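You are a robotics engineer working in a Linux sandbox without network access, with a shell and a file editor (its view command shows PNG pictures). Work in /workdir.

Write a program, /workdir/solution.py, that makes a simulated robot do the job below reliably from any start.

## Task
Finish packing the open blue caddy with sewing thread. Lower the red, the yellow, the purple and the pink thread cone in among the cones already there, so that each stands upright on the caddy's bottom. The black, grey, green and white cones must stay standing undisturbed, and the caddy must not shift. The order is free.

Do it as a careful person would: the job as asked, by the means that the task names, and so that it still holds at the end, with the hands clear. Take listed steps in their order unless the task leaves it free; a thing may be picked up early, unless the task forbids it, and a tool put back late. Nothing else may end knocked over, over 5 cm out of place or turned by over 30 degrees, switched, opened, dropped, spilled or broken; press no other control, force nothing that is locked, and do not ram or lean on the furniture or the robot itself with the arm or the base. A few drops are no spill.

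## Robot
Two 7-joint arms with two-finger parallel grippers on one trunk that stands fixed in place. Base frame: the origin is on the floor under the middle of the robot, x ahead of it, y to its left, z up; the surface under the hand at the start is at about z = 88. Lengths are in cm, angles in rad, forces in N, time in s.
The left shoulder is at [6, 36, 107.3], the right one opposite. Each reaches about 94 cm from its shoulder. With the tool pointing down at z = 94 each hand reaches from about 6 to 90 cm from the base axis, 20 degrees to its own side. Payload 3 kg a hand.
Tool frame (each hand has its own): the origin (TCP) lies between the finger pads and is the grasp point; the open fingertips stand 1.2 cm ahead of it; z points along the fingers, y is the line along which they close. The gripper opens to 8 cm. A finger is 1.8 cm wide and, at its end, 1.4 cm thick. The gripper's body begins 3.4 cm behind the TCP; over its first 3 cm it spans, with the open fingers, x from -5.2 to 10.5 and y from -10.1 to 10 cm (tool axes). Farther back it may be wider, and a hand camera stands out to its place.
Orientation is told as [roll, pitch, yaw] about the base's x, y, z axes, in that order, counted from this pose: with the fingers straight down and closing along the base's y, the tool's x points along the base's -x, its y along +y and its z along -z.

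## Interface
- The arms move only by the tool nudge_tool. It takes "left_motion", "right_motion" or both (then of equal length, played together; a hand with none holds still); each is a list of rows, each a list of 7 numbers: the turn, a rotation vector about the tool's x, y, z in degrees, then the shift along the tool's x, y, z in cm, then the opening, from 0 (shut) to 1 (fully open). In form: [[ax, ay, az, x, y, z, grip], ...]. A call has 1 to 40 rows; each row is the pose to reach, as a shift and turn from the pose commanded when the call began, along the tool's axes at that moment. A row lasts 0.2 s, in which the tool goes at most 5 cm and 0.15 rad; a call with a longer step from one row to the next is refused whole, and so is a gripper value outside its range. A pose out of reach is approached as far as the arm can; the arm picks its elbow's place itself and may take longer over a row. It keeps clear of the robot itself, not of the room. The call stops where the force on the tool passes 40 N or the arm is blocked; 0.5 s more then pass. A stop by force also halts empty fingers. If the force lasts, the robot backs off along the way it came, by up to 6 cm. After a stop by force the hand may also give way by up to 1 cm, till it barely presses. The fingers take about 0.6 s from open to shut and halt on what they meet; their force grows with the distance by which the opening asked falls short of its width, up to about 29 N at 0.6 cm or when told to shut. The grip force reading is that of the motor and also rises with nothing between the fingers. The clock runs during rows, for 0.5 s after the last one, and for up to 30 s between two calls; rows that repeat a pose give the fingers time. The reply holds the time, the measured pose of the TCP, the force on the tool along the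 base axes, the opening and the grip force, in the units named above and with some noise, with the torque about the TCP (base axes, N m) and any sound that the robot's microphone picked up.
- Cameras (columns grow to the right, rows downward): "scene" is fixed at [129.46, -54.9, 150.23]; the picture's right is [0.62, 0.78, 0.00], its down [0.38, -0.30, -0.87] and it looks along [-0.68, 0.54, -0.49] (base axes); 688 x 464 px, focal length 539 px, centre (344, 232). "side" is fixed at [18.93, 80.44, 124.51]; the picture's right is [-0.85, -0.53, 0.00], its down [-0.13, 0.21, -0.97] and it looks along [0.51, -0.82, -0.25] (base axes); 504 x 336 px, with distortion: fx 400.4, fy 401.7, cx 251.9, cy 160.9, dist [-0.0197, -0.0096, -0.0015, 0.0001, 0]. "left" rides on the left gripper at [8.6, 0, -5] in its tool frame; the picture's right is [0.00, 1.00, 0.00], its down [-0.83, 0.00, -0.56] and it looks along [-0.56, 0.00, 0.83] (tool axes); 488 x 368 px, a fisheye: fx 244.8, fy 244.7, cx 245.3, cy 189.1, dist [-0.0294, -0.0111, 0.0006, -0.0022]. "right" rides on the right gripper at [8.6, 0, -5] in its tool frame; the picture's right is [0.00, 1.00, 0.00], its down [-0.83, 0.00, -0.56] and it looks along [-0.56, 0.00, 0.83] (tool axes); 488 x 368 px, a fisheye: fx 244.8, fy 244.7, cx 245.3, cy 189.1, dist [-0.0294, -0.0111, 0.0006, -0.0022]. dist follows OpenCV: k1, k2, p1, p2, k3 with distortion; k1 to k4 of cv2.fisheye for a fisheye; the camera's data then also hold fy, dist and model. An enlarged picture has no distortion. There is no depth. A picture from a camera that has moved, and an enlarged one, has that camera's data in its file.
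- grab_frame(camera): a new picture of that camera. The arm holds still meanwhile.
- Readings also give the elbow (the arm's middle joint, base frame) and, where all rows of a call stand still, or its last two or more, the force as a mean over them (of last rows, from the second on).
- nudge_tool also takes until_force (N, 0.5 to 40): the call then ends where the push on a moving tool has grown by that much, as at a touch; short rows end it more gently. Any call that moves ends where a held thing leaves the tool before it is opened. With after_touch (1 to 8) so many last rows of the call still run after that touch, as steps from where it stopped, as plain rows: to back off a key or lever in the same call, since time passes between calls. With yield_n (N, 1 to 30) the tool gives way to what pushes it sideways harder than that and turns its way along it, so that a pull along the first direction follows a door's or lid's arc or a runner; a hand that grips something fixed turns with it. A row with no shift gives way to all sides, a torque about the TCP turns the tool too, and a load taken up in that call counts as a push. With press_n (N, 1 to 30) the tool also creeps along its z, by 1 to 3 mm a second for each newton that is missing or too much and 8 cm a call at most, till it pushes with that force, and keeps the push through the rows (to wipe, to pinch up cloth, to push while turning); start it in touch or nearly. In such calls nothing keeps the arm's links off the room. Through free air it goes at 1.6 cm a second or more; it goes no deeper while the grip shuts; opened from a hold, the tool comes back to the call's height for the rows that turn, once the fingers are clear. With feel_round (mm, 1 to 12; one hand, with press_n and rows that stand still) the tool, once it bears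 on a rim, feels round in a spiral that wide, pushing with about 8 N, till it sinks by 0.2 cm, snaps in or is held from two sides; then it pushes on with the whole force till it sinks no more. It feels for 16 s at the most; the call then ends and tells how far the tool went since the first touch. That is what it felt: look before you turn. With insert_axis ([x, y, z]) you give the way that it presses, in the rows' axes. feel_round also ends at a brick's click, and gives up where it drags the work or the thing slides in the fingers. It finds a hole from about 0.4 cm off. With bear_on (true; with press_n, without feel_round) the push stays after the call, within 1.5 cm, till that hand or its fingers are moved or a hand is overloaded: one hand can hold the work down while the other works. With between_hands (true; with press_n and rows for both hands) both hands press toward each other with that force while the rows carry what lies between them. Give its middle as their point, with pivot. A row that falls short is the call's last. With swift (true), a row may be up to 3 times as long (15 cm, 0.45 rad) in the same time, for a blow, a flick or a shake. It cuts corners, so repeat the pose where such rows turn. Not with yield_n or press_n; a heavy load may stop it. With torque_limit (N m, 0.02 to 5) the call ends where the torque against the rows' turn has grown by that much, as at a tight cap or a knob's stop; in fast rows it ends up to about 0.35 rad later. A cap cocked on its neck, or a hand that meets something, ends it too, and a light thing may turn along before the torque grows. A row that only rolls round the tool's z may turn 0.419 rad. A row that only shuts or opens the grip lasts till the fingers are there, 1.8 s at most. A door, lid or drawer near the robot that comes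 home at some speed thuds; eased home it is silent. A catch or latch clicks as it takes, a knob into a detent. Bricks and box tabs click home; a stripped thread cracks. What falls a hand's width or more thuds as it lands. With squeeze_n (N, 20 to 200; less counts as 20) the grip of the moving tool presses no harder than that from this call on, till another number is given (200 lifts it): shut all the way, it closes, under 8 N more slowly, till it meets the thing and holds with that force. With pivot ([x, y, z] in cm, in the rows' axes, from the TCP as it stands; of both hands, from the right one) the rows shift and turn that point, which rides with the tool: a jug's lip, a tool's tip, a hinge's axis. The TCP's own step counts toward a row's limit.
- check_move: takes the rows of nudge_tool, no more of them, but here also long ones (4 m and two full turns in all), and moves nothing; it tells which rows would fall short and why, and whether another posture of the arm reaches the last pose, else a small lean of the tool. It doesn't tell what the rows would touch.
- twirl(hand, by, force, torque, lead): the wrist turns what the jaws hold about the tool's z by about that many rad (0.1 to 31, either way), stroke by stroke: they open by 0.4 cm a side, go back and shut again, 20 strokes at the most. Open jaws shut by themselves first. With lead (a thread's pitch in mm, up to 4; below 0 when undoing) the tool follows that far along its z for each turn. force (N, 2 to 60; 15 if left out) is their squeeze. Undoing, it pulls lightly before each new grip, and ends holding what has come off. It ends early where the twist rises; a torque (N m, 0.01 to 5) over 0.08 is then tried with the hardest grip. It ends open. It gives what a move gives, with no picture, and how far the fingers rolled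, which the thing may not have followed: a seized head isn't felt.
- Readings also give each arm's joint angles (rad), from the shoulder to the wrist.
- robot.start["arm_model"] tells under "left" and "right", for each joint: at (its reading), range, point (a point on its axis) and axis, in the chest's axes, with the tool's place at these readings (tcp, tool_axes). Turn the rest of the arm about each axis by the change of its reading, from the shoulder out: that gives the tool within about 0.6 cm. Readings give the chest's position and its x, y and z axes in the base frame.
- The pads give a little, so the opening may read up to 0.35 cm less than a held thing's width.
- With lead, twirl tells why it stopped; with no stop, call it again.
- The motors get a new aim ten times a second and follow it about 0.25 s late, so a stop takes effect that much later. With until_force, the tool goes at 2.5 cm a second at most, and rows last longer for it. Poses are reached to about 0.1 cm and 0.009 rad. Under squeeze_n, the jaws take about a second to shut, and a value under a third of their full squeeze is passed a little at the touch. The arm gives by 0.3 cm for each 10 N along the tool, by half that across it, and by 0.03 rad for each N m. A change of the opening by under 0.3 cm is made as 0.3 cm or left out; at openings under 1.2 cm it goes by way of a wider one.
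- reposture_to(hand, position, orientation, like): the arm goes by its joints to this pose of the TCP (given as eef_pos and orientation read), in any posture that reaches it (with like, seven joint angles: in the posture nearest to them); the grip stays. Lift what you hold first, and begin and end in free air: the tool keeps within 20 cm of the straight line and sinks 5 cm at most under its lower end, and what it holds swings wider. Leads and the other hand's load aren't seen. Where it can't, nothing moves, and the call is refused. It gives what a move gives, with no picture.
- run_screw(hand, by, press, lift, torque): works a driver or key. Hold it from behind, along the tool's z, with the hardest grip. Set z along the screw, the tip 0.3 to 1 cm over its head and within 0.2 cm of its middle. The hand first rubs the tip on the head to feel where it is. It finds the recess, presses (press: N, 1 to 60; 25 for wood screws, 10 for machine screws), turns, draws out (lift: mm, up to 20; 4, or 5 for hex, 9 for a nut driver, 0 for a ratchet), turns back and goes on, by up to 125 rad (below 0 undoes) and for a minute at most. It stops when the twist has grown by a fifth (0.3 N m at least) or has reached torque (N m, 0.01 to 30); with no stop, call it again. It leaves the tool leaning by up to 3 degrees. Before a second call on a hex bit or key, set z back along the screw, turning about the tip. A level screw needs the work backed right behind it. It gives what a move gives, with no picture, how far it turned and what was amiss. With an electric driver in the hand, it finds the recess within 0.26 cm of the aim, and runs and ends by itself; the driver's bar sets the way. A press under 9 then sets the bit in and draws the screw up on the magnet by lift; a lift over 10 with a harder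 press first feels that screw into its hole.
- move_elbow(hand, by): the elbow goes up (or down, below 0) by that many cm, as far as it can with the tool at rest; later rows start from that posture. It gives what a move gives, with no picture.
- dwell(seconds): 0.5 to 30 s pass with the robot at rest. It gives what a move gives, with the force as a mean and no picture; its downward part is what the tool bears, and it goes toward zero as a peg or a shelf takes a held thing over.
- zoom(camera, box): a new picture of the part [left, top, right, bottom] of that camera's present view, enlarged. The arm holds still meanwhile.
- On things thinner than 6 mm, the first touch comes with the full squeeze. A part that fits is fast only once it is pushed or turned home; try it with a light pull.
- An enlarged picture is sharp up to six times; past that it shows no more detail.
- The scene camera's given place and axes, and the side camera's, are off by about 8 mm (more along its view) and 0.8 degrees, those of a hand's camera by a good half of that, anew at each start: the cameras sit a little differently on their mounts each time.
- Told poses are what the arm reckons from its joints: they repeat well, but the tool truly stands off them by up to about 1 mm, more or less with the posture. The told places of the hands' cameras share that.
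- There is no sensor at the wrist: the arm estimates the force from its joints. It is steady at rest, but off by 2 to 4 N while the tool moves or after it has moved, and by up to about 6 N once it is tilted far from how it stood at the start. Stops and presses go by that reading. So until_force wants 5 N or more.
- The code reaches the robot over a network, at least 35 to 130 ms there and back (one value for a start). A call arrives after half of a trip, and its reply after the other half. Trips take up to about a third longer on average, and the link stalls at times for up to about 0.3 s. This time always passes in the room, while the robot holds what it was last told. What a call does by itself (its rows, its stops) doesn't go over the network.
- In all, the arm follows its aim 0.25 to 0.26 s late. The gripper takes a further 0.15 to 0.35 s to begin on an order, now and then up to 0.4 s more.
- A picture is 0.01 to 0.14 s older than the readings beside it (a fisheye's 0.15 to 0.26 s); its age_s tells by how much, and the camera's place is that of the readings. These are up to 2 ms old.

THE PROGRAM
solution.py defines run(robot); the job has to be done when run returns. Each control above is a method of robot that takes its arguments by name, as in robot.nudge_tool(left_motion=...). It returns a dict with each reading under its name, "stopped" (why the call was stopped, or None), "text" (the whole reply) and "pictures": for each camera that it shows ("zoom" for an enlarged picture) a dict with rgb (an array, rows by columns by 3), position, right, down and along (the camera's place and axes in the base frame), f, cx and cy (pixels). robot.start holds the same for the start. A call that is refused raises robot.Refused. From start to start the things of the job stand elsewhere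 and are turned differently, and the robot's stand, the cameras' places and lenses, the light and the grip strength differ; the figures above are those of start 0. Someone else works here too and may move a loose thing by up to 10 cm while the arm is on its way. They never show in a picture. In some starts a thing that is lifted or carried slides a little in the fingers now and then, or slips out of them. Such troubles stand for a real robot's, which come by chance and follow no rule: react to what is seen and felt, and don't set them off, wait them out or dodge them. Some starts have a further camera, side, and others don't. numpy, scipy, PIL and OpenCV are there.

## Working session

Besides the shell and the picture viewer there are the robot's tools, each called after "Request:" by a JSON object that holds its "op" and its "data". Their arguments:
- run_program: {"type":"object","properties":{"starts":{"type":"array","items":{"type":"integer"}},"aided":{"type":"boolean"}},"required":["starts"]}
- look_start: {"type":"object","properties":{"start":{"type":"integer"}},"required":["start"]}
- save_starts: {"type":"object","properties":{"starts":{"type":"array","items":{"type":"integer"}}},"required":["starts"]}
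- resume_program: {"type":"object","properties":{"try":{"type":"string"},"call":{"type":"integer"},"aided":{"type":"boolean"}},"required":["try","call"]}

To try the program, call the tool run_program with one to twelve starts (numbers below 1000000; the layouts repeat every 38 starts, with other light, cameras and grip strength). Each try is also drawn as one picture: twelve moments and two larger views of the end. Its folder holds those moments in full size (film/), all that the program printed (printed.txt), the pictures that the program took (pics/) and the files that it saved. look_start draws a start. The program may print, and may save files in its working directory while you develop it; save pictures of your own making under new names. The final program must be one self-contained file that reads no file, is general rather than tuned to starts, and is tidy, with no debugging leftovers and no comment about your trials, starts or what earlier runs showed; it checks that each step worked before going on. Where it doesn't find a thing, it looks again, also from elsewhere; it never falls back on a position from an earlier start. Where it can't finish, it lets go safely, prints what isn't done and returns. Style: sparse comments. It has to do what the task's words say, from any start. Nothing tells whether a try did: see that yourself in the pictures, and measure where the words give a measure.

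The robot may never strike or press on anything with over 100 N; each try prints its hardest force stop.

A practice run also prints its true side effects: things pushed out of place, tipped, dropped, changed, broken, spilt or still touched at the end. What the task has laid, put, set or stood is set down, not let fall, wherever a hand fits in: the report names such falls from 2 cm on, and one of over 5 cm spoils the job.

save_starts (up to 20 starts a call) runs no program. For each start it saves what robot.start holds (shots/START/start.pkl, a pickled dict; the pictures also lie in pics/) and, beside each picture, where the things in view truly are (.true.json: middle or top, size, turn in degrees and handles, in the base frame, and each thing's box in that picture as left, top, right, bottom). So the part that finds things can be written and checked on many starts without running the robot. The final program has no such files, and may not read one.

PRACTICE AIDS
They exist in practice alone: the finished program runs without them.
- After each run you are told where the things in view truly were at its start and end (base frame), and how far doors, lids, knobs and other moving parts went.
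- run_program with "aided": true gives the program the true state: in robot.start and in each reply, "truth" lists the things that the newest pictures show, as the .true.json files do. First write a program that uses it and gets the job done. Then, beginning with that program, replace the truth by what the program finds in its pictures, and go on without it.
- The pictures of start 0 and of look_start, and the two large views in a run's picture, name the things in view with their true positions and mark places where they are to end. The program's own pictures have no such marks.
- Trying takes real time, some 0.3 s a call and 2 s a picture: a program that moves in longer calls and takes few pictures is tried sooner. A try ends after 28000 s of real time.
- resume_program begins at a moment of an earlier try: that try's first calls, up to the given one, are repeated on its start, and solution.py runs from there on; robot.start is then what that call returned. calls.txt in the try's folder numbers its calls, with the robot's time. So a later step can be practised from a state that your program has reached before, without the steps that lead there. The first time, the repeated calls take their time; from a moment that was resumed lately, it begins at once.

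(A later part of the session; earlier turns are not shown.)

```bash
cd /workdir && ls && wc -l solution.py src/*.py && cat src/p4_job.py
```

```text
__pycache__
base.py
camlib.py
cstat.py
draw.py
drift.py
e1.py
e2.py
e3.py
ev.sh
fk.py
hm.py
j1.txt
j2.txt
j3.txt
kin.py
mk.sh
mont.py
o1.txt
o2.txt
pics
prof.py
rel.py
runs
shots
shoulders.pk
sol_v5.py
sol_v6.py
solution.py
src
src_b
src_v1
src_v2
src_v3
src_v4
src_v5
src_v6
src_v6a
start0
summ.py
t1.py
t10.py
t103.py
t11.py
t12.py
t13.py
t14.py
t149.py
t15.py
t16.py
t2.py
t20.py
t21.py
t22.py
t23.py
t3.py
t30.py
t31.py
t32.py
t33.py
t35.py
t36.py
t37.py
t38.py
t39.py
t4.py
t5.py
t6.py
t7.py
t8.py
t9.py
tconf.py
tlean.py
tplan.py
tplan2.py
treg.py
tres.py
true_mounts.pk
ttint.py
tv1.py
tv2.py
tv3.py
tv4.py
tv5.py
tv6.py
twall.py
twall2.py
v
  1132 solution.py
    87 src/aided.py
    63 src/dev.py
    14 src/exp1.py
    14 src/exp2.py
     7 src/exp3.py
    18 src/exp4.py
   380 src/p1_geom.py
   286 src/p2_vision.py
   112 src/p3_arm.py
   354 src/p4_job.py
    16 src/topple.py
  2483 total


# ---------------------------------------------------------------- the job

class Setback(Exception):
    """A step failed with the hand empty; the job goes on from a new look."""


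class Obstacle(Setback):
    """A step failed in a way that puts the whole map in doubt."""


class Impasse(Exception):
    """The job cannot go on."""


def lookouts(hand):
    """Poses from which a hand's camera sees its side of the counter. The first is where it waits."""
    return [Pose(np.array([x, SIDE[hand] * y, LOOKOUT_HEIGHT]), SIDE[hand] * yaw, lean) for x, y, yaw, lean in
            ((52, 42, -18, 12), (66, 42, 12, 10), (50, 18, -10, -12), (48, 50, 20, -10), (68, 20, -20, 10))]


def strayed(places, seen):
    return [colour for colour, foot in places.items() if colour not in seen or apart(seen[colour], foot) > 0.6]


class Job:
    def __init__(self, robot):
        self.robot = robot
        self.arms = {hand: Arm(robot, hand) for hand in SIDE}
        self.mounts, self.casts = {hand: np.zeros(6) for hand in SIDE}, {}
        self.at_work = set(SIDE)
        self.bench = Bench(None, {}, {})
        self.spots, self.plans, self.banned = [], [], {colour: set() for colour in LOOSE}
        self.fallen, self.slipped = {}, set()
        self.seen_packed, self.first_places, self.disturbed = set(), {}, set()

    # ------------------------------------------------------------ getting about

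    def look(self, arm):
        """A view from the hand. Its camera's colour cast is kept from the first, which shows the counter widely."""
        picture = self.robot.grab_frame(camera=arm.hand)["pictures"][arm.hand]
        view = View(picture, self.mounts[arm.hand], self.casts.get(arm.hand))
        self.casts[arm.hand] = view.cast
        return view

    def travel(self, arm, pose):
        """Move the empty hand high over the counter; True if it got there, if need be from a fresh posture."""
        arm.rise()
        if not arm.move(*pose):
            return True
        arm.reposture(lookouts(arm.hand)[0])
        return not arm.move(*pose)

    def park(self, but=None):
        for hand in sorted(self.at_work - {but}):
            if not self.travel(self.arms[hand], lookouts(hand)[0]):
                raise Impasse(f"the {hand} arm cannot get out of the way")
            self.arms[hand].raise_elbow()
        self.at_work &= {but}

    def take_turn(self, hand):
        """The hand's arm, raised and open, with the other one out of its way."""
        self.park(but=hand)
        self.at_work.add(hand)
        arm = self.arms[hand]
        arm.rise()
        if arm.grip < 1:
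            arm.set_opening(FULL_OPENING)
        return arm

    def look_at(self, hand, spot, turn=165, lean=-30, back=0):
        """A view of a spot, by default from straight above it."""
        arm = self.take_turn(hand)
        yaw = bearing(spot - SHOULDER[hand]) - SIDE[hand] * turn
        camera = at_height(spot, LOOKOUT_HEIGHT - 2 * (back > 0)) - back * heading(yaw)
        self.travel(arm, Pose(camera - tool_axes(yaw, lean) @ HAND_CAMERA, yaw, lean))
        return self.look(arm)

    def look_into_caddy(self, first="left"):
        for hand in sorted(SIDE, key=lambda hand: hand != first):
            yield self.look_at(hand, self.bench.caddy.centre)
            yield self.look_at(hand, self.bench.caddy.centre, 140, -25, 3)

    def look_around(self, first):
        """Ever new views of the counter, beginning with the given hand's side."""
        for hand in sorted(SIDE, key=lambda hand: hand != first):
            for lookout in lookouts(hand):
                arm = self.take_turn(hand)
                self.travel(arm, lookout)
                yield self.look(arm)
        for camera in ("scene", "side"):
            if camera in self.robot.start["pictures"]:
                yield View(self.robot.grab_frame(camera=camera)["pictures"][camera])

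    # ------------------------------------------------------------ finding things

    def survey(self):
        """Map the counter and learn how the hands' cameras sit on their mounts."""
        self.park()
        views = [(hand, self.look(arm)) for hand, arm in self.arms.items()]
        self.spots = [spot for hand, view in views for spot in bare_spots(view, hand)]
        box = self.find_caddy([view for _, view in views])
        overhead = []
        for hand in sorted(SIDE, key=lambda hand: hand not in self.at_work):
            overhead.append(self.look_at(hand, box.origin))
            views.append((hand, overhead[-1]))
            views += [(hand, self.look_at(hand, box.origin, turn, 0, 14)) for turn in (85, 0)]
        things, rough = {"blue": box}, Caddy(box)
        for colour in LOOSE:
            sightings = [(seen.match / np.linalg.norm(seen.origin - view.position), seen)
                         for _, view in views for seen in standing_cones(view, colour, rough)]
            if sightings:
                things[colour] = max(sightings, key=lambda pair: pair[0])[1]
        self.mounts = calibrate(views, things)
        known, self.fallen = self.bench.places(), {}
        self.bench = Bench(Caddy(things.pop("blue")), {}, {colour: seen.origin for colour, seen in things.items()})
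        for view in chain(overhead, self.look_into_caddy()):
            contents = self.contents(view, known)
            if all(colour in contents for colour in FIXED):
                break
        else:
            raise Impasse("the cones that belong in the caddy are not all seen standing")
        self.bench.fixed = {colour: contents[colour] for colour in FIXED}
        self.first_places = self.first_places or self.bench.fixed
        self.note(contents)
        for colour in LOOSE:
            if colour not in self.bench.cones:
                self.find_cone(colour, self.look_around("left"))

    def find_caddy(self, views):
        turns = [turned(angle) for angle in range(0, 180, 30)]
        for view in chain(views, self.look_around("left")):
            for seen in search(view, BOX, "blue", TABLE, turns, ON_COUNTER)[:1]:
                if seen.match < 0.25 or max(apart(seen.origin, shoulder) for shoulder in SHOULDER.values()) > 105:
                    continue
                above = self.look_at(nearer_hand(seen.origin), seen.origin)
                for box in search(above, BOX, "blue", TABLE, turns, ON_COUNTER)[:1]:
                    free = fit(above, BOX, "blue", box.origin, box.axes, ANYHOW)
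                    if free.match > 0.65 and abs(free.origin[2] - TABLE) < 3:
                        return box
        raise Impasse("the caddy was not found")

    def find_cone(self, colour, views):
        self.fallen.pop(colour, None)
        for view in views:
            for seen in loose_cones(view, colour, self.bench.caddy):
                middle = at_height(seen.origin + CONE_HEIGHT / 2 * seen.axes[:, 2], TABLE)
                if all(apart(middle, foot) > 4 for foot in self.bench.feet(without=colour)):
                    self.bench.cones[colour] = middle
                    if tilt_of(seen.axes) > LEAST_LEANING:
                        self.fallen[colour] = seen
                    return

    def contents(self, view, known):
        """The cones in the caddy. Placing them by its rim in the same picture cancels the camera's error."""
        caddy = self.bench.caddy
        box = fit(view, BOX, "blue", at_height(caddy.centre, TABLE), caddy.axes, ON_COUNTER, 1.0)
        pictured = Caddy(box) if box.match > 0.5 and apart(box.origin, caddy.centre) < 0.5 else caddy
        found = cones_in_caddy(view, pictured, known)
        return {colour: caddy.world(pictured.local(foot)) for colour, foot in found.items()}

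    def note(self, contents):
        self.seen_packed = set(LOOSE) & set(contents)
        self.bench.cones.update({colour: contents[colour] for colour in sorted(self.seen_packed)})
        self.disturbed = set(strayed(self.first_places, contents))

    def inspect(self, hand):
        """Look into the caddy, from more sides if need be; True if all that should be there is in its place."""
        for view in self.look_into_caddy(hand):
            contents = self.contents(view, self.bench.places())
            if not strayed(self.bench.fixed, contents) and set(filter(self.bench.packed, LOOSE)) <= set(contents):
                self.note(contents)
                return True
        return False

    def trace(self, hand, colour):
        """See where a cone has got to; if it or the caddy's contents are amiss, map everything anew."""
        if not self.bench.packed(colour):
            last = self.bench.cones.pop(colour)
            self.find_cone(colour, (self.look_at(hand, last, *pose) for pose in ((0, 0, 14), (85, 0, 14), ())))
        if not self.inspect(hand) or colour not in self.bench.cones:
            self.survey()

    # ------------------------------------------------------------ moving a cone

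    def grasp(self, arm, plan):
        """Come down round the cone in stages, with a look after each, and shut the fingers."""
        foot, hold = self.bench.cones[plan.colour], (CONE_HEIGHT - plan.depth) * UP
        pick, place = Pose(foot + hold, plan.pick.yaw, plan.lean), Pose(plan.goal + hold, plan.place.yaw, plan.lean)
        if not (self.travel(arm, raised(pick)) and arm.reaches(pick, place)):
            self.banned[plan.colour].add((plan.hand, plan.lean))
            arm.reposture(lookouts(arm.hand)[0])
            raise Setback("the arm cannot take that posture")
        if plan.pick.opening < FULL_OPENING:
            arm.set_opening(plan.pick.opening)
        clear = CADDY_FLOOR + CONE_HEIGHT + 1.0 + hand_extent(arm.axes, -UP)
        for height in np.linspace(clear, pick.point[2], 4):
            if arm.move(at_height(foot, height), step=2, until_force=10 if height == clear else 8):
                raise Obstacle("the hand met something on its way down")
            if not self.bench.packed(plan.colour):
                foot = self.confirm(arm, plan.colour, foot, UPRIGHT, STANDING, 0.9).origin
                self.bench.cones[plan.colour] = foot
        arm.move(foot + hold, step=0.5)
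        self.shut(arm, widest=5.6)

    def confirm(self, arm, colour, origin, axes, freedom, tolerance):
        seen = fit(self.look(arm), THREAD, colour, origin, axes, freedom, 1.5)
        if seen.match < 0.45 or apart(seen.origin, origin) > tolerance:
            raise Setback("the cone is not where it was")
        return seen

    def shut(self, arm, widest):
        opening = arm.opening
        arm.set_opening(0)
        if not 3.6 < arm.opening < widest:
            arm.release(min(opening, FULL_OPENING))
            raise Setback("the fingers did not close on the thread")

    def carry(self, arm, colour, *pose, **options):
        stopped = arm.move(*pose, **options)
        if "left the tool" in (stopped or "") or arm.opening < 1.8:
            self.bench.cones[colour] = at_height(arm.point, TABLE)
            self.slipped.add(colour)
            arm.set_opening(max(arm.opening, RELEASE_OPENING))
            self.robot.dwell(seconds=1.5)
            raise Setback("the cone slipped out")
        return stopped

    def hang(self, arm, plan):
        """Where the held cone would stand, from the grasp point, and by how much it is tilted."""
        drop = (CONE_HEIGHT - plan.depth) * UP
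        seen = fit(self.look(arm), THREAD, plan.colour, arm.point - drop, UPRIGHT, ANYHOW[:5], 1.5)
        if seen.match < 0.45:
            return -drop, 0.0
        aside = at_height(seen.origin + 4 * seen.axes[:, 2] - arm.point, 0)
        aside = unit(aside) * max(0, np.linalg.norm(aside) - 0.2)
        return at_height(aside, seen.origin[2] - arm.point[2]), tilt_of(seen.axes)

    def set_down(self, arm, plan, goal, stance, most_tilt):
        """Take the held cone over the goal, lower it till it stands and let go. False if it cannot stand there."""
        self.carry(arm, plan.colour, at_height(arm.aim_point, CARRY), step=1.5)
        offset, tilt = self.hang(arm, plan)
        height = max(CARRY, CADDY_FLOOR + CONE_HEIGHT + 2.3 - offset[2])
        if tilt > most_tilt:
            return False
        self.carry(arm, plan.colour, at_height(arm.aim_point, height), step=1.5)
        if self.carry(arm, plan.colour, at_height(goal, height), stance.yaw, step=2.5):
            return False
        offset, tilt = self.hang(arm, plan)
        rest, opening = goal - offset, arm.opening
        if tilt > most_tilt:
            return False
        self.carry(arm, plan.colour, at_height(rest, height), step=1)
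        for _ in range(3):
            if not self.carry(arm, plan.colour, rest + 2 * UP, step=1, until_force=10):
                break
        for _ in range(3):
            if arm.point[2] > rest[2] + 4:
                break
            self.carry(arm, plan.colour, rest - UP, step=0.25, until_force=6)
            slide = max(0, opening - arm.opening) / TAPER
            if arm.point[2] < rest[2] + slide + 0.7:
                arm.release(stance.opening)
                arm.rise(step=1.5)
                self.bench.cones[plan.colour] = goal
                self.slipped.discard(plan.colour)
                return True
        return False

    def transfer(self, plan):
        if not plan.pick:
            raise Setback("no grasp fits")
        arm = self.take_turn(plan.hand)
        self.grasp(arm, plan)
        if not self.set_down(arm, plan, plan.goal, plan.place, most_tilt=7):
            if not self.set_down(arm, plan, self.bench.cones[plan.colour], plan.pick, most_tilt=180):
                raise Impasse("a cone could not be set down")
            raise Obstacle("the cone had to be put back")

    def rescue(self, plan):
        """Pick up a fallen cone and set it on a bare spot."""
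        arm, seen = self.take_turn(plan.hand), self.fallen[plan.colour]
        arm.set_opening(plan.opening)
        if not self.travel(arm, raised(plan.pick)) or arm.move(plan.pick.point + 7 * UP, step=2, until_force=10):
            raise Obstacle("the hand met something on its way down")
        close = self.confirm(arm, plan.colour, seen.origin, seen.axes, ANYHOW, 2.0)
        point = close.origin + close.axes[:, 2] * ((plan.pick.point - seen.origin) @ seen.axes[:, 2])
        if arm.move(at_height(point, max(point[2], plan.pick.point[2])), step=1, until_force=8):
            raise Obstacle("the hand met something on its way down")
        self.shut(arm, widest=plan.opening - 1)
        self.carry(arm, plan.colour, *raised(plan.pick), step=1.5)
        self.carry(arm, plan.colour, *raised(plan.place), step=2.5)
        self.carry(arm, plan.colour, plan.place.point + 3 * UP, step=1, until_force=10)
        self.carry(arm, plan.colour, plan.place.point - 1.5 * UP, step=0.15, until_force=6)
        arm.release(plan.opening)
        arm.rise(step=1.5)
        self.bench.cones[plan.colour] = plan.goal
        self.banned[plan.colour].clear()

    # ------------------------------------------------------------ the whole

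    def next_move(self, todo):
        for colour in filter(self.fallen.get, todo):
            for plan in plan_rescues(self.bench, colour, self.fallen[colour], self.spots):
                if (plan.hand, plan.lean) in self.banned[colour]:
                    continue
                if self.take_turn(plan.hand).reaches(plan.pick, plan.place):
                    return self.rescue, plan
        self.plans = plan_job(self.bench, todo, self.spots, self.banned, self.plans)
        for plan in self.plans:
            if plan.pick and plan.colour not in self.fallen:
                return self.transfer, plan
        stuck = next(filter(self.fallen.get, todo), self.plans[0].colour)
        return self.transfer, Plan(0, nearer_hand(self.bench.cones[stuck]), stuck, None)

    def pack(self):
        """Move cone after cone; one that has slipped into the caddy is taken again and set down properly."""
        self.survey()
        tries = Counter()
        while todo := [colour for colour in self.bench.cones
                       if (colour in self.slipped or not self.bench.packed(colour)) and tries[colour] < MOST_TRIES]:
            move, plan = self.next_move(todo)
            tries[plan.colour] += 1 if plan.pick else MOST_TRIES // 3
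            try:
                move(plan)
            except Obstacle as obstacle:
                print(f"{plan.colour}: {obstacle}; looking at everything again")
                self.banned[plan.colour].add((plan.hand, plan.lean))
                self.survey()
                continue
            except Setback as setback:
                print(f"{plan.colour}: {setback}; looking for it again")
            self.trace(plan.hand, plan.colour)

    def stand_clear(self):
        for arm in self.arms.values():
            if arm.grip == 0:
                arm.move(at_height(arm.aim_point, TABLE + 8), step=0.4, until_force=8)
                arm.set_opening(RELEASE_OPENING)
        self.park()


def run(robot):
    job = Job(robot)
    for step in (job.pack, job.stand_clear):
        try:
            step()
        except (Impasse, robot.Refused) as reason:
            print(f"Stopped: {reason}")
    left_out = [colour for colour in LOOSE if colour not in job.seen_packed]
    print(f"Not packed: {', '.join(left_out)}" if left_out else "All four cones stand in the caddy.")
    if job.disturbed:
        print(f"No longer seen in its place: {', '.join(sorted(job.disturbed))}")
```

```bash
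cd /workdir && cat src/p2_vision.py
```

```text
# ---------------------------------------------------------------- vision

def rings(profile, step):
    return np.array([radius * heading(angle) + z * UP for radius, z in profile for angle in range(0, 360, step)])


def lattice(xs, ys, zs):
    return np.stack(np.meshgrid(xs, ys, zs, indexing="ij"), axis=-1)


# Hue, its tolerance and the least saturation. Red and pink differ only in the saturation that they reach.
COLOURS = {"red": (0, 20, 0.12), "pink": (357, 24, 0.1), "yellow": (44, 11, 0.3), "purple": (266, 22, 0.17),
           "blue": (216, 14, 0.36)}
DEEP_RED = 0.43
# A cone's shoulder against the brightness of its white tip. The caddy's blue light falsifies the colour of its side.
SHOULDER_TINTS = {"red": (0.67, 0.24, 0.23), "yellow": (0.84, 0.74, 0.31), "purple": (0.42, 0.33, 0.58),
                  "pink": (0.84, 0.72, 0.73), "black": (0.24, 0.23, 0.24), "grey": (0.57, 0.58, 0.61),
                  "green": (0.40, 0.54, 0.44), "white": (0.91, 0.92, 0.94)}

# A convex shape in its own axes: points that span it, and points well within it.
Shape = namedtuple("Shape", "hull filling")
THREAD = Shape(rings([(3.33, 1.03), (2.27, 10.0), (1.33, 10.55)], 5),
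               rings([(2.5, 2.0), (2.2, 5.0), (1.9, 8.5)], 60))
BOX_SCALE = [*CADDY_HALF, CADDY_RIM - TABLE]
BOX = Shape(lattice([-1, 1], [-1, 1], [0, 1]).reshape(-1, 3) * BOX_SCALE,
            lattice([-0.9, 0, 0.9], [-0.9, -0.3, 0.3, 0.9], [0.1, 0.9]).reshape(-1, 3) * BOX_SCALE)

# The ways a thing may have moved: shifts along, then turns about, the base axes.
STANDING, ON_COUNTER, TIPPING, ANYHOW = [0, 1], [0, 1, 5], [0, 1, 3, 4, 5], [0, 1, 2, 3, 4, 5]

MOUNT_DOUBT = [0.35, 0.35, 0.55, 0.27, 0.27, 0.27]

Sighting = namedtuple("Sighting", "origin axes match")
Edges = namedtuple("Edges", "points pixels normals share")


def clear_of_core(points, eye):
    """Which points of the thread are hidden by neither the core's tip nor its foot, all in the cone's axes."""
    rays = unit(points - eye)
    at_foot = eye - rays * eye[2] / np.maximum(rays[:, 2:], 1e-6)
    return (np.linalg.norm(np.cross(rays, 11.0 * UP - eye), axis=1) > 1.7) & (np.linalg.norm(at_foot, axis=1) > 3.4)


class View:
    """One picture; the mount corrects its camera's told place (a shift, then a turn, in the camera's axes)."""

    def __init__(self, picture, mount=(0.0,) * 6, cast=None):
        self.picture = picture
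        self.focal = np.array([picture["f"], picture.get("fy", picture["f"])])
        self.middle = np.array([picture["cx"], picture["cy"]])
        self.dist = np.r_[picture.get("dist", []), np.zeros(4)][:4]
        self.fisheye = picture.get("model") == "fisheye"
        self.remount(mount)
        self.rgb = np.asarray(picture["rgb"], np.float32)
        self.cast = self.counter_tint() if cast is None else cast
        self.rgb = self.rgb / self.cast
        self.hsv = cv2.cvtColor(cv2.GaussianBlur(self.rgb, (0, 0), 0.8), cv2.COLOR_RGB2HSV)
        self.masks = {}

    def remount(self, mount):
        told = np.column_stack([self.picture[name] for name in ("right", "down", "along")])
        self.position = self.picture["position"] + told @ mount[:3]
        self.axes = told @ Rotation.from_rotvec(mount[3:], degrees=True).as_matrix()

    def project(self, points):
        local = (points - self.position) @ self.axes
        flat, depth = local[..., :2], local[..., 2:]
        if self.fisheye:
            radius = np.linalg.norm(flat, axis=-1, keepdims=True) + 1e-9
            angle = np.minimum(np.arctan2(radius, depth), 1.5)
            flat = flat / radius * angle * np.polyval([*self.dist[::-1], 1], angle ** 2)
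        else:
            flat = flat / np.maximum(depth, 1.0)
            flat = flat * np.polyval([*self.dist[1::-1], 1], np.minimum((flat ** 2).sum(-1, keepdims=True), 1))
        return self.middle + self.focal * flat

    @staticmethod
    def sample(image, pixels):
        """The image's values at a two-dimensional array of pixels, NaN outside it."""
        return cv2.remap(image, pixels.astype(np.float32), None, cv2.INTER_LINEAR,
                         borderMode=cv2.BORDER_CONSTANT, borderValue=(np.nan,) * 4)

    def counter_tint(self):
        seen = self.sample(self.rgb, self.project(lattice(range(45, 100), range(-65, 65), [TABLE])[:, :, 0]))
        least, most = seen.min(axis=2), seen.max(axis=2)
        pale = seen[(least > 0.6 * most) & (least > 60) & (most < 250)]
        return np.median(pale / pale.mean(axis=1, keepdims=True), axis=0) if len(pale) > 50 else np.float32(1)

    def mask(self, colour):
        if colour not in self.masks:
            hue, tolerance, least = COLOURS[colour]
            h, s, v = cv2.split(self.hsv)
            inside = (np.abs((h - hue + 180) % 360 - 180) < tolerance) & (s > least) & (v > 14)
            if colour in ("red", "pink"):
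                deep = ndimage.binary_opening(inside & (s > DEEP_RED) & (v > 30), iterations=1)
                from_deep = cv2.distanceTransform((~deep).astype(np.uint8), cv2.DIST_L2, 3)
                inside &= from_deep < 20 if colour == "red" else from_deep > 5
            inside = cv2.medianBlur(inside.astype(np.uint8), 5)
            self.masks[colour] = ndimage.binary_fill_holes(inside).astype(np.float32)
        return self.masks[colour]

    def outline(self, hull, count=120):
        """Points round a convex body's outline, their pixels and the outward normals there."""
        rays = hull - self.position
        toward = unit(unit(rays).mean(axis=0))
        flat = rays @ np.linalg.svd(toward[None])[2][1:].T / np.maximum(rays @ toward, 0.1)[:, None]
        loop = cv2.convexHull((1000 * flat).astype(np.float32), returnPoints=False).ravel()
        loop = np.r_[loop, loop[0]]
        run = np.r_[0, np.cumsum(np.linalg.norm(np.diff(flat[loop], axis=0), axis=1))]
        stations = (np.arange(count) + 0.5) / count * run[-1]
        points = np.column_stack([np.interp(stations, run, values) for values in hull[loop].T])
        pixels = self.project(points)
        normals = unit((np.roll(pixels, -1, axis=0) - np.roll(pixels, 1, axis=0))[:, ::-1] * [1, -1])
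        return points, pixels, normals * np.sign(((pixels - pixels.mean(axis=0)) * normals).sum())

    def edges(self, shape, colour, origin, axes, reach):
        """Where the colour ends, looked for within reach (pixels) of the shape's outline."""
        points, pixels, normals = self.outline(origin + shape.hull @ axes.T)
        offsets = np.arange(-reach - 4, reach + 5)
        profiles = self.sample(self.mask(colour), pixels[:, None] + offsets[:, None] * normals[:, None])
        in_view = np.isfinite(profiles[:, reach:reach + 9]).all(axis=1)
        if shape is THREAD:
            in_view &= clear_of_core((points - origin) @ axes, (self.position - origin) @ axes)
        step = ndimage.correlate1d(profiles, np.r_[np.ones(4), 0, -np.ones(4)] / 4, axis=1)[:, 4:-4]
        step = np.nan_to_num(step) - 0.2 * np.abs(offsets[4:-4]) / reach
        pixels = pixels + offsets[4:-4][step.argmax(axis=1), None] * normals
        # The edge lies where the colour is half way between that within and that without.
        across = self.sample(self.rgb, pixels[:, None] + np.arange(-4, 4.1, 0.5)[:, None] * normals[:, None])
        across -= (1.0 if colour == "blue" else 0.7) * across.mean(axis=2, keepdims=True)
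        within, without = across[:, :3].mean(axis=1), across[:, -3:].mean(axis=1)
        contrast = ((within - without) ** 2).sum(axis=1)
        part = np.einsum("nkc,nc->nk", across[:, 3:-3] - without[:, None], within - without) / (contrast[:, None] + 1)
        pixels = pixels + 0.5 * (np.clip(part, 0, 1) - 0.5).sum(axis=1, keepdims=True) * normals
        good = in_view & (step.max(axis=1) > 0.5) & (contrast > 60)
        share = good.sum() / max(in_view.sum(), 0.4 * len(good))
        return Edges((points[good] - origin) @ axes, pixels[good], normals[good], share)

    def misfit(self, edges, origin, axes):
        return ((self.project(origin + edges.points @ axes.T) - edges.pixels) * edges.normals).sum(axis=1)

    def filled(self, shape, colour, origins, axes):
        """How much of the shape shows the colour, for each of the origins."""
        values = self.sample(self.mask(colour), self.project(origins[:, None] + shape.filling @ axes.T))
        return np.nansum(values, axis=1) / np.maximum(np.isfinite(values).sum(axis=1), 0.5 * len(shape.filling))

    def disc(self, centres, radius):
        """From -1 to 1, how plainly a level disc is lighter than what surrounds it, for each of the centres."""
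        within, without = (self.sample(self.rgb.mean(axis=2), self.project(centres[:, None] + rings([(r, 0)], 15)))
                           for r in (radius - 0.15, radius + 0.15))
        return np.nan_to_num(np.tanh((within - without) / 25)).mean(axis=1)

    def tint_errors(self, foot):
        """How unlike each of the shoulder tints that of the cone at foot is; its brightness counts for little."""
        circles = rings([(1.8, 10.3), (0.9, CONE_HEIGHT)], 20).reshape(2, -1, 3)
        shoulder, tip = np.nanmedian(self.sample(self.rgb, self.project(foot + circles)), axis=1)
        errors = shoulder / (tip.mean() + 1) - np.array(list(SHOULDER_TINTS.values()))
        return np.linalg.norm(errors - 0.75 * errors.mean(axis=1, keepdims=True), axis=1)


def displaced(origin, axes, freedom, values):
    change = np.zeros(6)
    change[freedom] = values
    return origin + change[:3], Rotation.from_rotvec(change[3:], degrees=True).as_matrix() @ axes


def fit(view, shape, colour, origin, axes, freedom, doubt=2.0):
    """Move a shape, known to within doubt cm, till its outline lies on the colour's edges."""
    first = doubt * view.focal[0] / np.linalg.norm(origin + axes @ shape.filling.mean(axis=0) - view.position)
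    for reach in np.geomspace(np.clip(first, 4, 45), 3, 5).round().astype(int):
        edges = view.edges(shape, colour, origin, axes, reach)
        if len(edges.points) < 12:
            return Sighting(origin, axes, 0.0)

        def residuals(values):
            return np.r_[view.misfit(edges, *displaced(origin, axes, freedom, values)), 0.3 * values]

        solution = least_squares(residuals, np.zeros(len(freedom)), loss="cauchy", f_scale=reach / 4, max_nfev=12)
        origin, axes = displaced(origin, axes, freedom, solution.x)
    close = np.mean(np.abs(view.misfit(edges, origin, axes)) < 2)
    filled = view.filled(shape, colour, origin[None], axes)[0]
    return Sighting(origin, axes, float(close * edges.share * min(1, filled / 0.65)))


def search(view, shape, colour, height, turns, freedom):
    """Sightings of a shape anywhere on the counter, tried with each of the given axes; the best comes first."""
    size = np.ptp(shape.hull, axis=0)[0]
    places = lattice(np.arange(COUNTER_FRONT, 116, size / 8), np.arange(-80, 81, size / 8), [height]).reshape(-1, 3)
    found = []
    for axes in turns:
        filled = view.filled(shape, colour, places, axes)
        for _ in range(3):
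            if filled.max() < 0.45:
                break
            near = np.linalg.norm(places - places[filled.argmax()], axis=1) < 1.2 * size
            start = places[near & (filled > 0.93 * filled.max())].mean(axis=0)
            found.append(fit(view, shape, colour, start, axes, freedom, size / 3))
            filled[near] = 0
    return sorted((seen for seen in found if seen.origin[0] > COUNTER_FRONT), key=lambda seen: -seen.match)


def standing_cones(view, colour, caddy):
    return [seen for seen in search(view, THREAD, colour, TABLE, [UPRIGHT], STANDING)
            if seen.match > 0.6 and caddy.outside(seen.origin) > 1.5]


def loose_cones(view, colour, caddy):
    """Sightings of a cone that stands or lies on the counter or leans on something, the likeliest first."""
    standing, tips = standing_cones(view, colour, caddy), range(0, 360, 30)
    if standing and standing[0].match > 0.9:
        return standing
    lying = search(view, THREAD, colour, TABLE + LYING_HEIGHT, [tipped(tip) for tip in tips], ON_COUNTER)
    leaning = search(view, THREAD, colour, TABLE + 2.5, [tipped(tip, 55) for tip in tips], TIPPING)
    fallen = [seen for seen in lying if seen.match > 0.75]
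    fallen += [seen for seen in leaning if seen.match > 0.85 and LEAST_LEANING < tilt_of(seen.axes) < MOST_LEANING]
    return sorted(standing + [seen for seen in fallen if caddy.outside(seen.origin) > 0], key=lambda seen: -seen.match)


def cones_in_caddy(view, caddy, known):
    """The feet, by colour, of the cones that stand in the caddy, found by the circles of their tips and shoulders.

    Which is which is told by their tints and by where they are known to have stood."""
    room = CADDY_HALF - CONE_RADIUS + 0.4
    spots = lattice(np.arange(-room[0], room[0], 0.15), np.arange(-room[1], room[1], 0.15), [0]).reshape(-1, 3)
    feet = caddy.world(spots[:, :2])
    plainness = (view.disc(feet + CONE_HEIGHT * UP, CORE_RADIUS) + view.disc(feet + 10.0 * UP, 2.27)) / 2
    found = []
    while plainness.max() > 0.38:
        found.append(feet[plainness.argmax()])
        plainness[np.linalg.norm(feet - found[-1], axis=1) < 5.5] = -1
    colours = list(SHOULDER_TINTS)
    costs = np.zeros((len(found), len(colours)))
    for cost, foot in zip(costs, found):
        was_there = np.array([colour in known and apart(known[colour], foot) < 1.5 for colour in colours])
        cost += view.tint_errors(foot) ** 2 - 0.03 * np.isin(colours, FIXED) - 0.1 * was_there
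    return {colours[tint]: found[cone] for cone, tint in zip(*linear_sum_assignment(costs))}


def bare_spots(view, hand):
    """Places on the hand's side of the counter with only its even, colourless top near them; the roomiest first."""
    places = lattice(range(44, 88), SIDE[hand] * np.arange(-10, 56), [TABLE])[:, :, 0]
    _, s, v = cv2.split(np.nan_to_num(view.sample(view.hsv, view.project(places))))
    bare = (ndimage.morphological_gradient(v, size=3) < 0.1 * v) & (s < 0.07) & (v > 0.45 * np.percentile(v, 90))
    room = ndimage.distance_transform_edt(np.pad(bare, 1))[1:-1, 1:-1]
    spots = []
    while room.max() > 4.5:
        spots.append(places.reshape(-1, 3)[room.argmax()])
        room[np.linalg.norm(places - spots[-1], axis=2) < 9] = 0
    return spots


def calibrate(views, things):
    """Adjust the hand cameras' mounts and the things' places till all outlines agree; returns the mounts.

    views lists (hand, view) pairs; things holds a Sighting for each colour and is brought up to date."""
    def unpack(values):
        mounts = dict(zip(SIDE, values[:12].reshape(2, 6)))
        for hand, view in views:
            view.remount(mounts[hand])
        return mounts, {colour: displaced(thing.origin, thing.axes, ON_COUNTER, change * [1, 1, colour == "blue"])
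                        for (colour, thing), change in zip(things.items(), values[12:].reshape(-1, 3))}

    def residuals(values):
        poses = unpack(values)[1]
        misfits = np.concatenate([view.misfit(edges, *poses[colour]) for view, colour, edges in outlines])
        softened = 0.2 * np.sign(misfits) * np.sqrt(np.log1p((misfits / 0.7) ** 2))
        return np.r_[softened, values[:12] / np.tile(MOUNT_DOUBT, 2), 0.05 * values[12:]]

    values = np.zeros(12 + 3 * len(things))
    for doubt in (2.5, 0.7):
        outlines = []
        for colour, pose in unpack(values)[1].items():
            shape, freedom = (BOX, ANYHOW) if colour == "blue" else (THREAD, [0, 1, 2])
            for _, view in views:
                seen = fit(view, shape, colour, *pose, freedom, doubt)
                if seen.match > 0.6 and np.linalg.norm(seen.origin - view.position) < 60:
                    edges = view.edges(shape, colour, seen.origin, seen.axes, 3)
                    # The caddy's foot fades into its shadow, and a cone's core hides part of its shoulder.
                    sharp = (edges.points[:, 2] > 9.9) == (colour == "blue")
                    sharp &= np.abs(view.misfit(edges, seen.origin, seen.axes)) < 2
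                    outlines.append((view, colour, Edges(*(part[sharp] for part in edges[:3]), edges.share)))
        values = least_squares(residuals, values).x
    mounts, poses = unpack(values)
    things.update({colour: Sighting(*pose, things[colour].match) for colour, pose in poses.items()})
    return mounts
```

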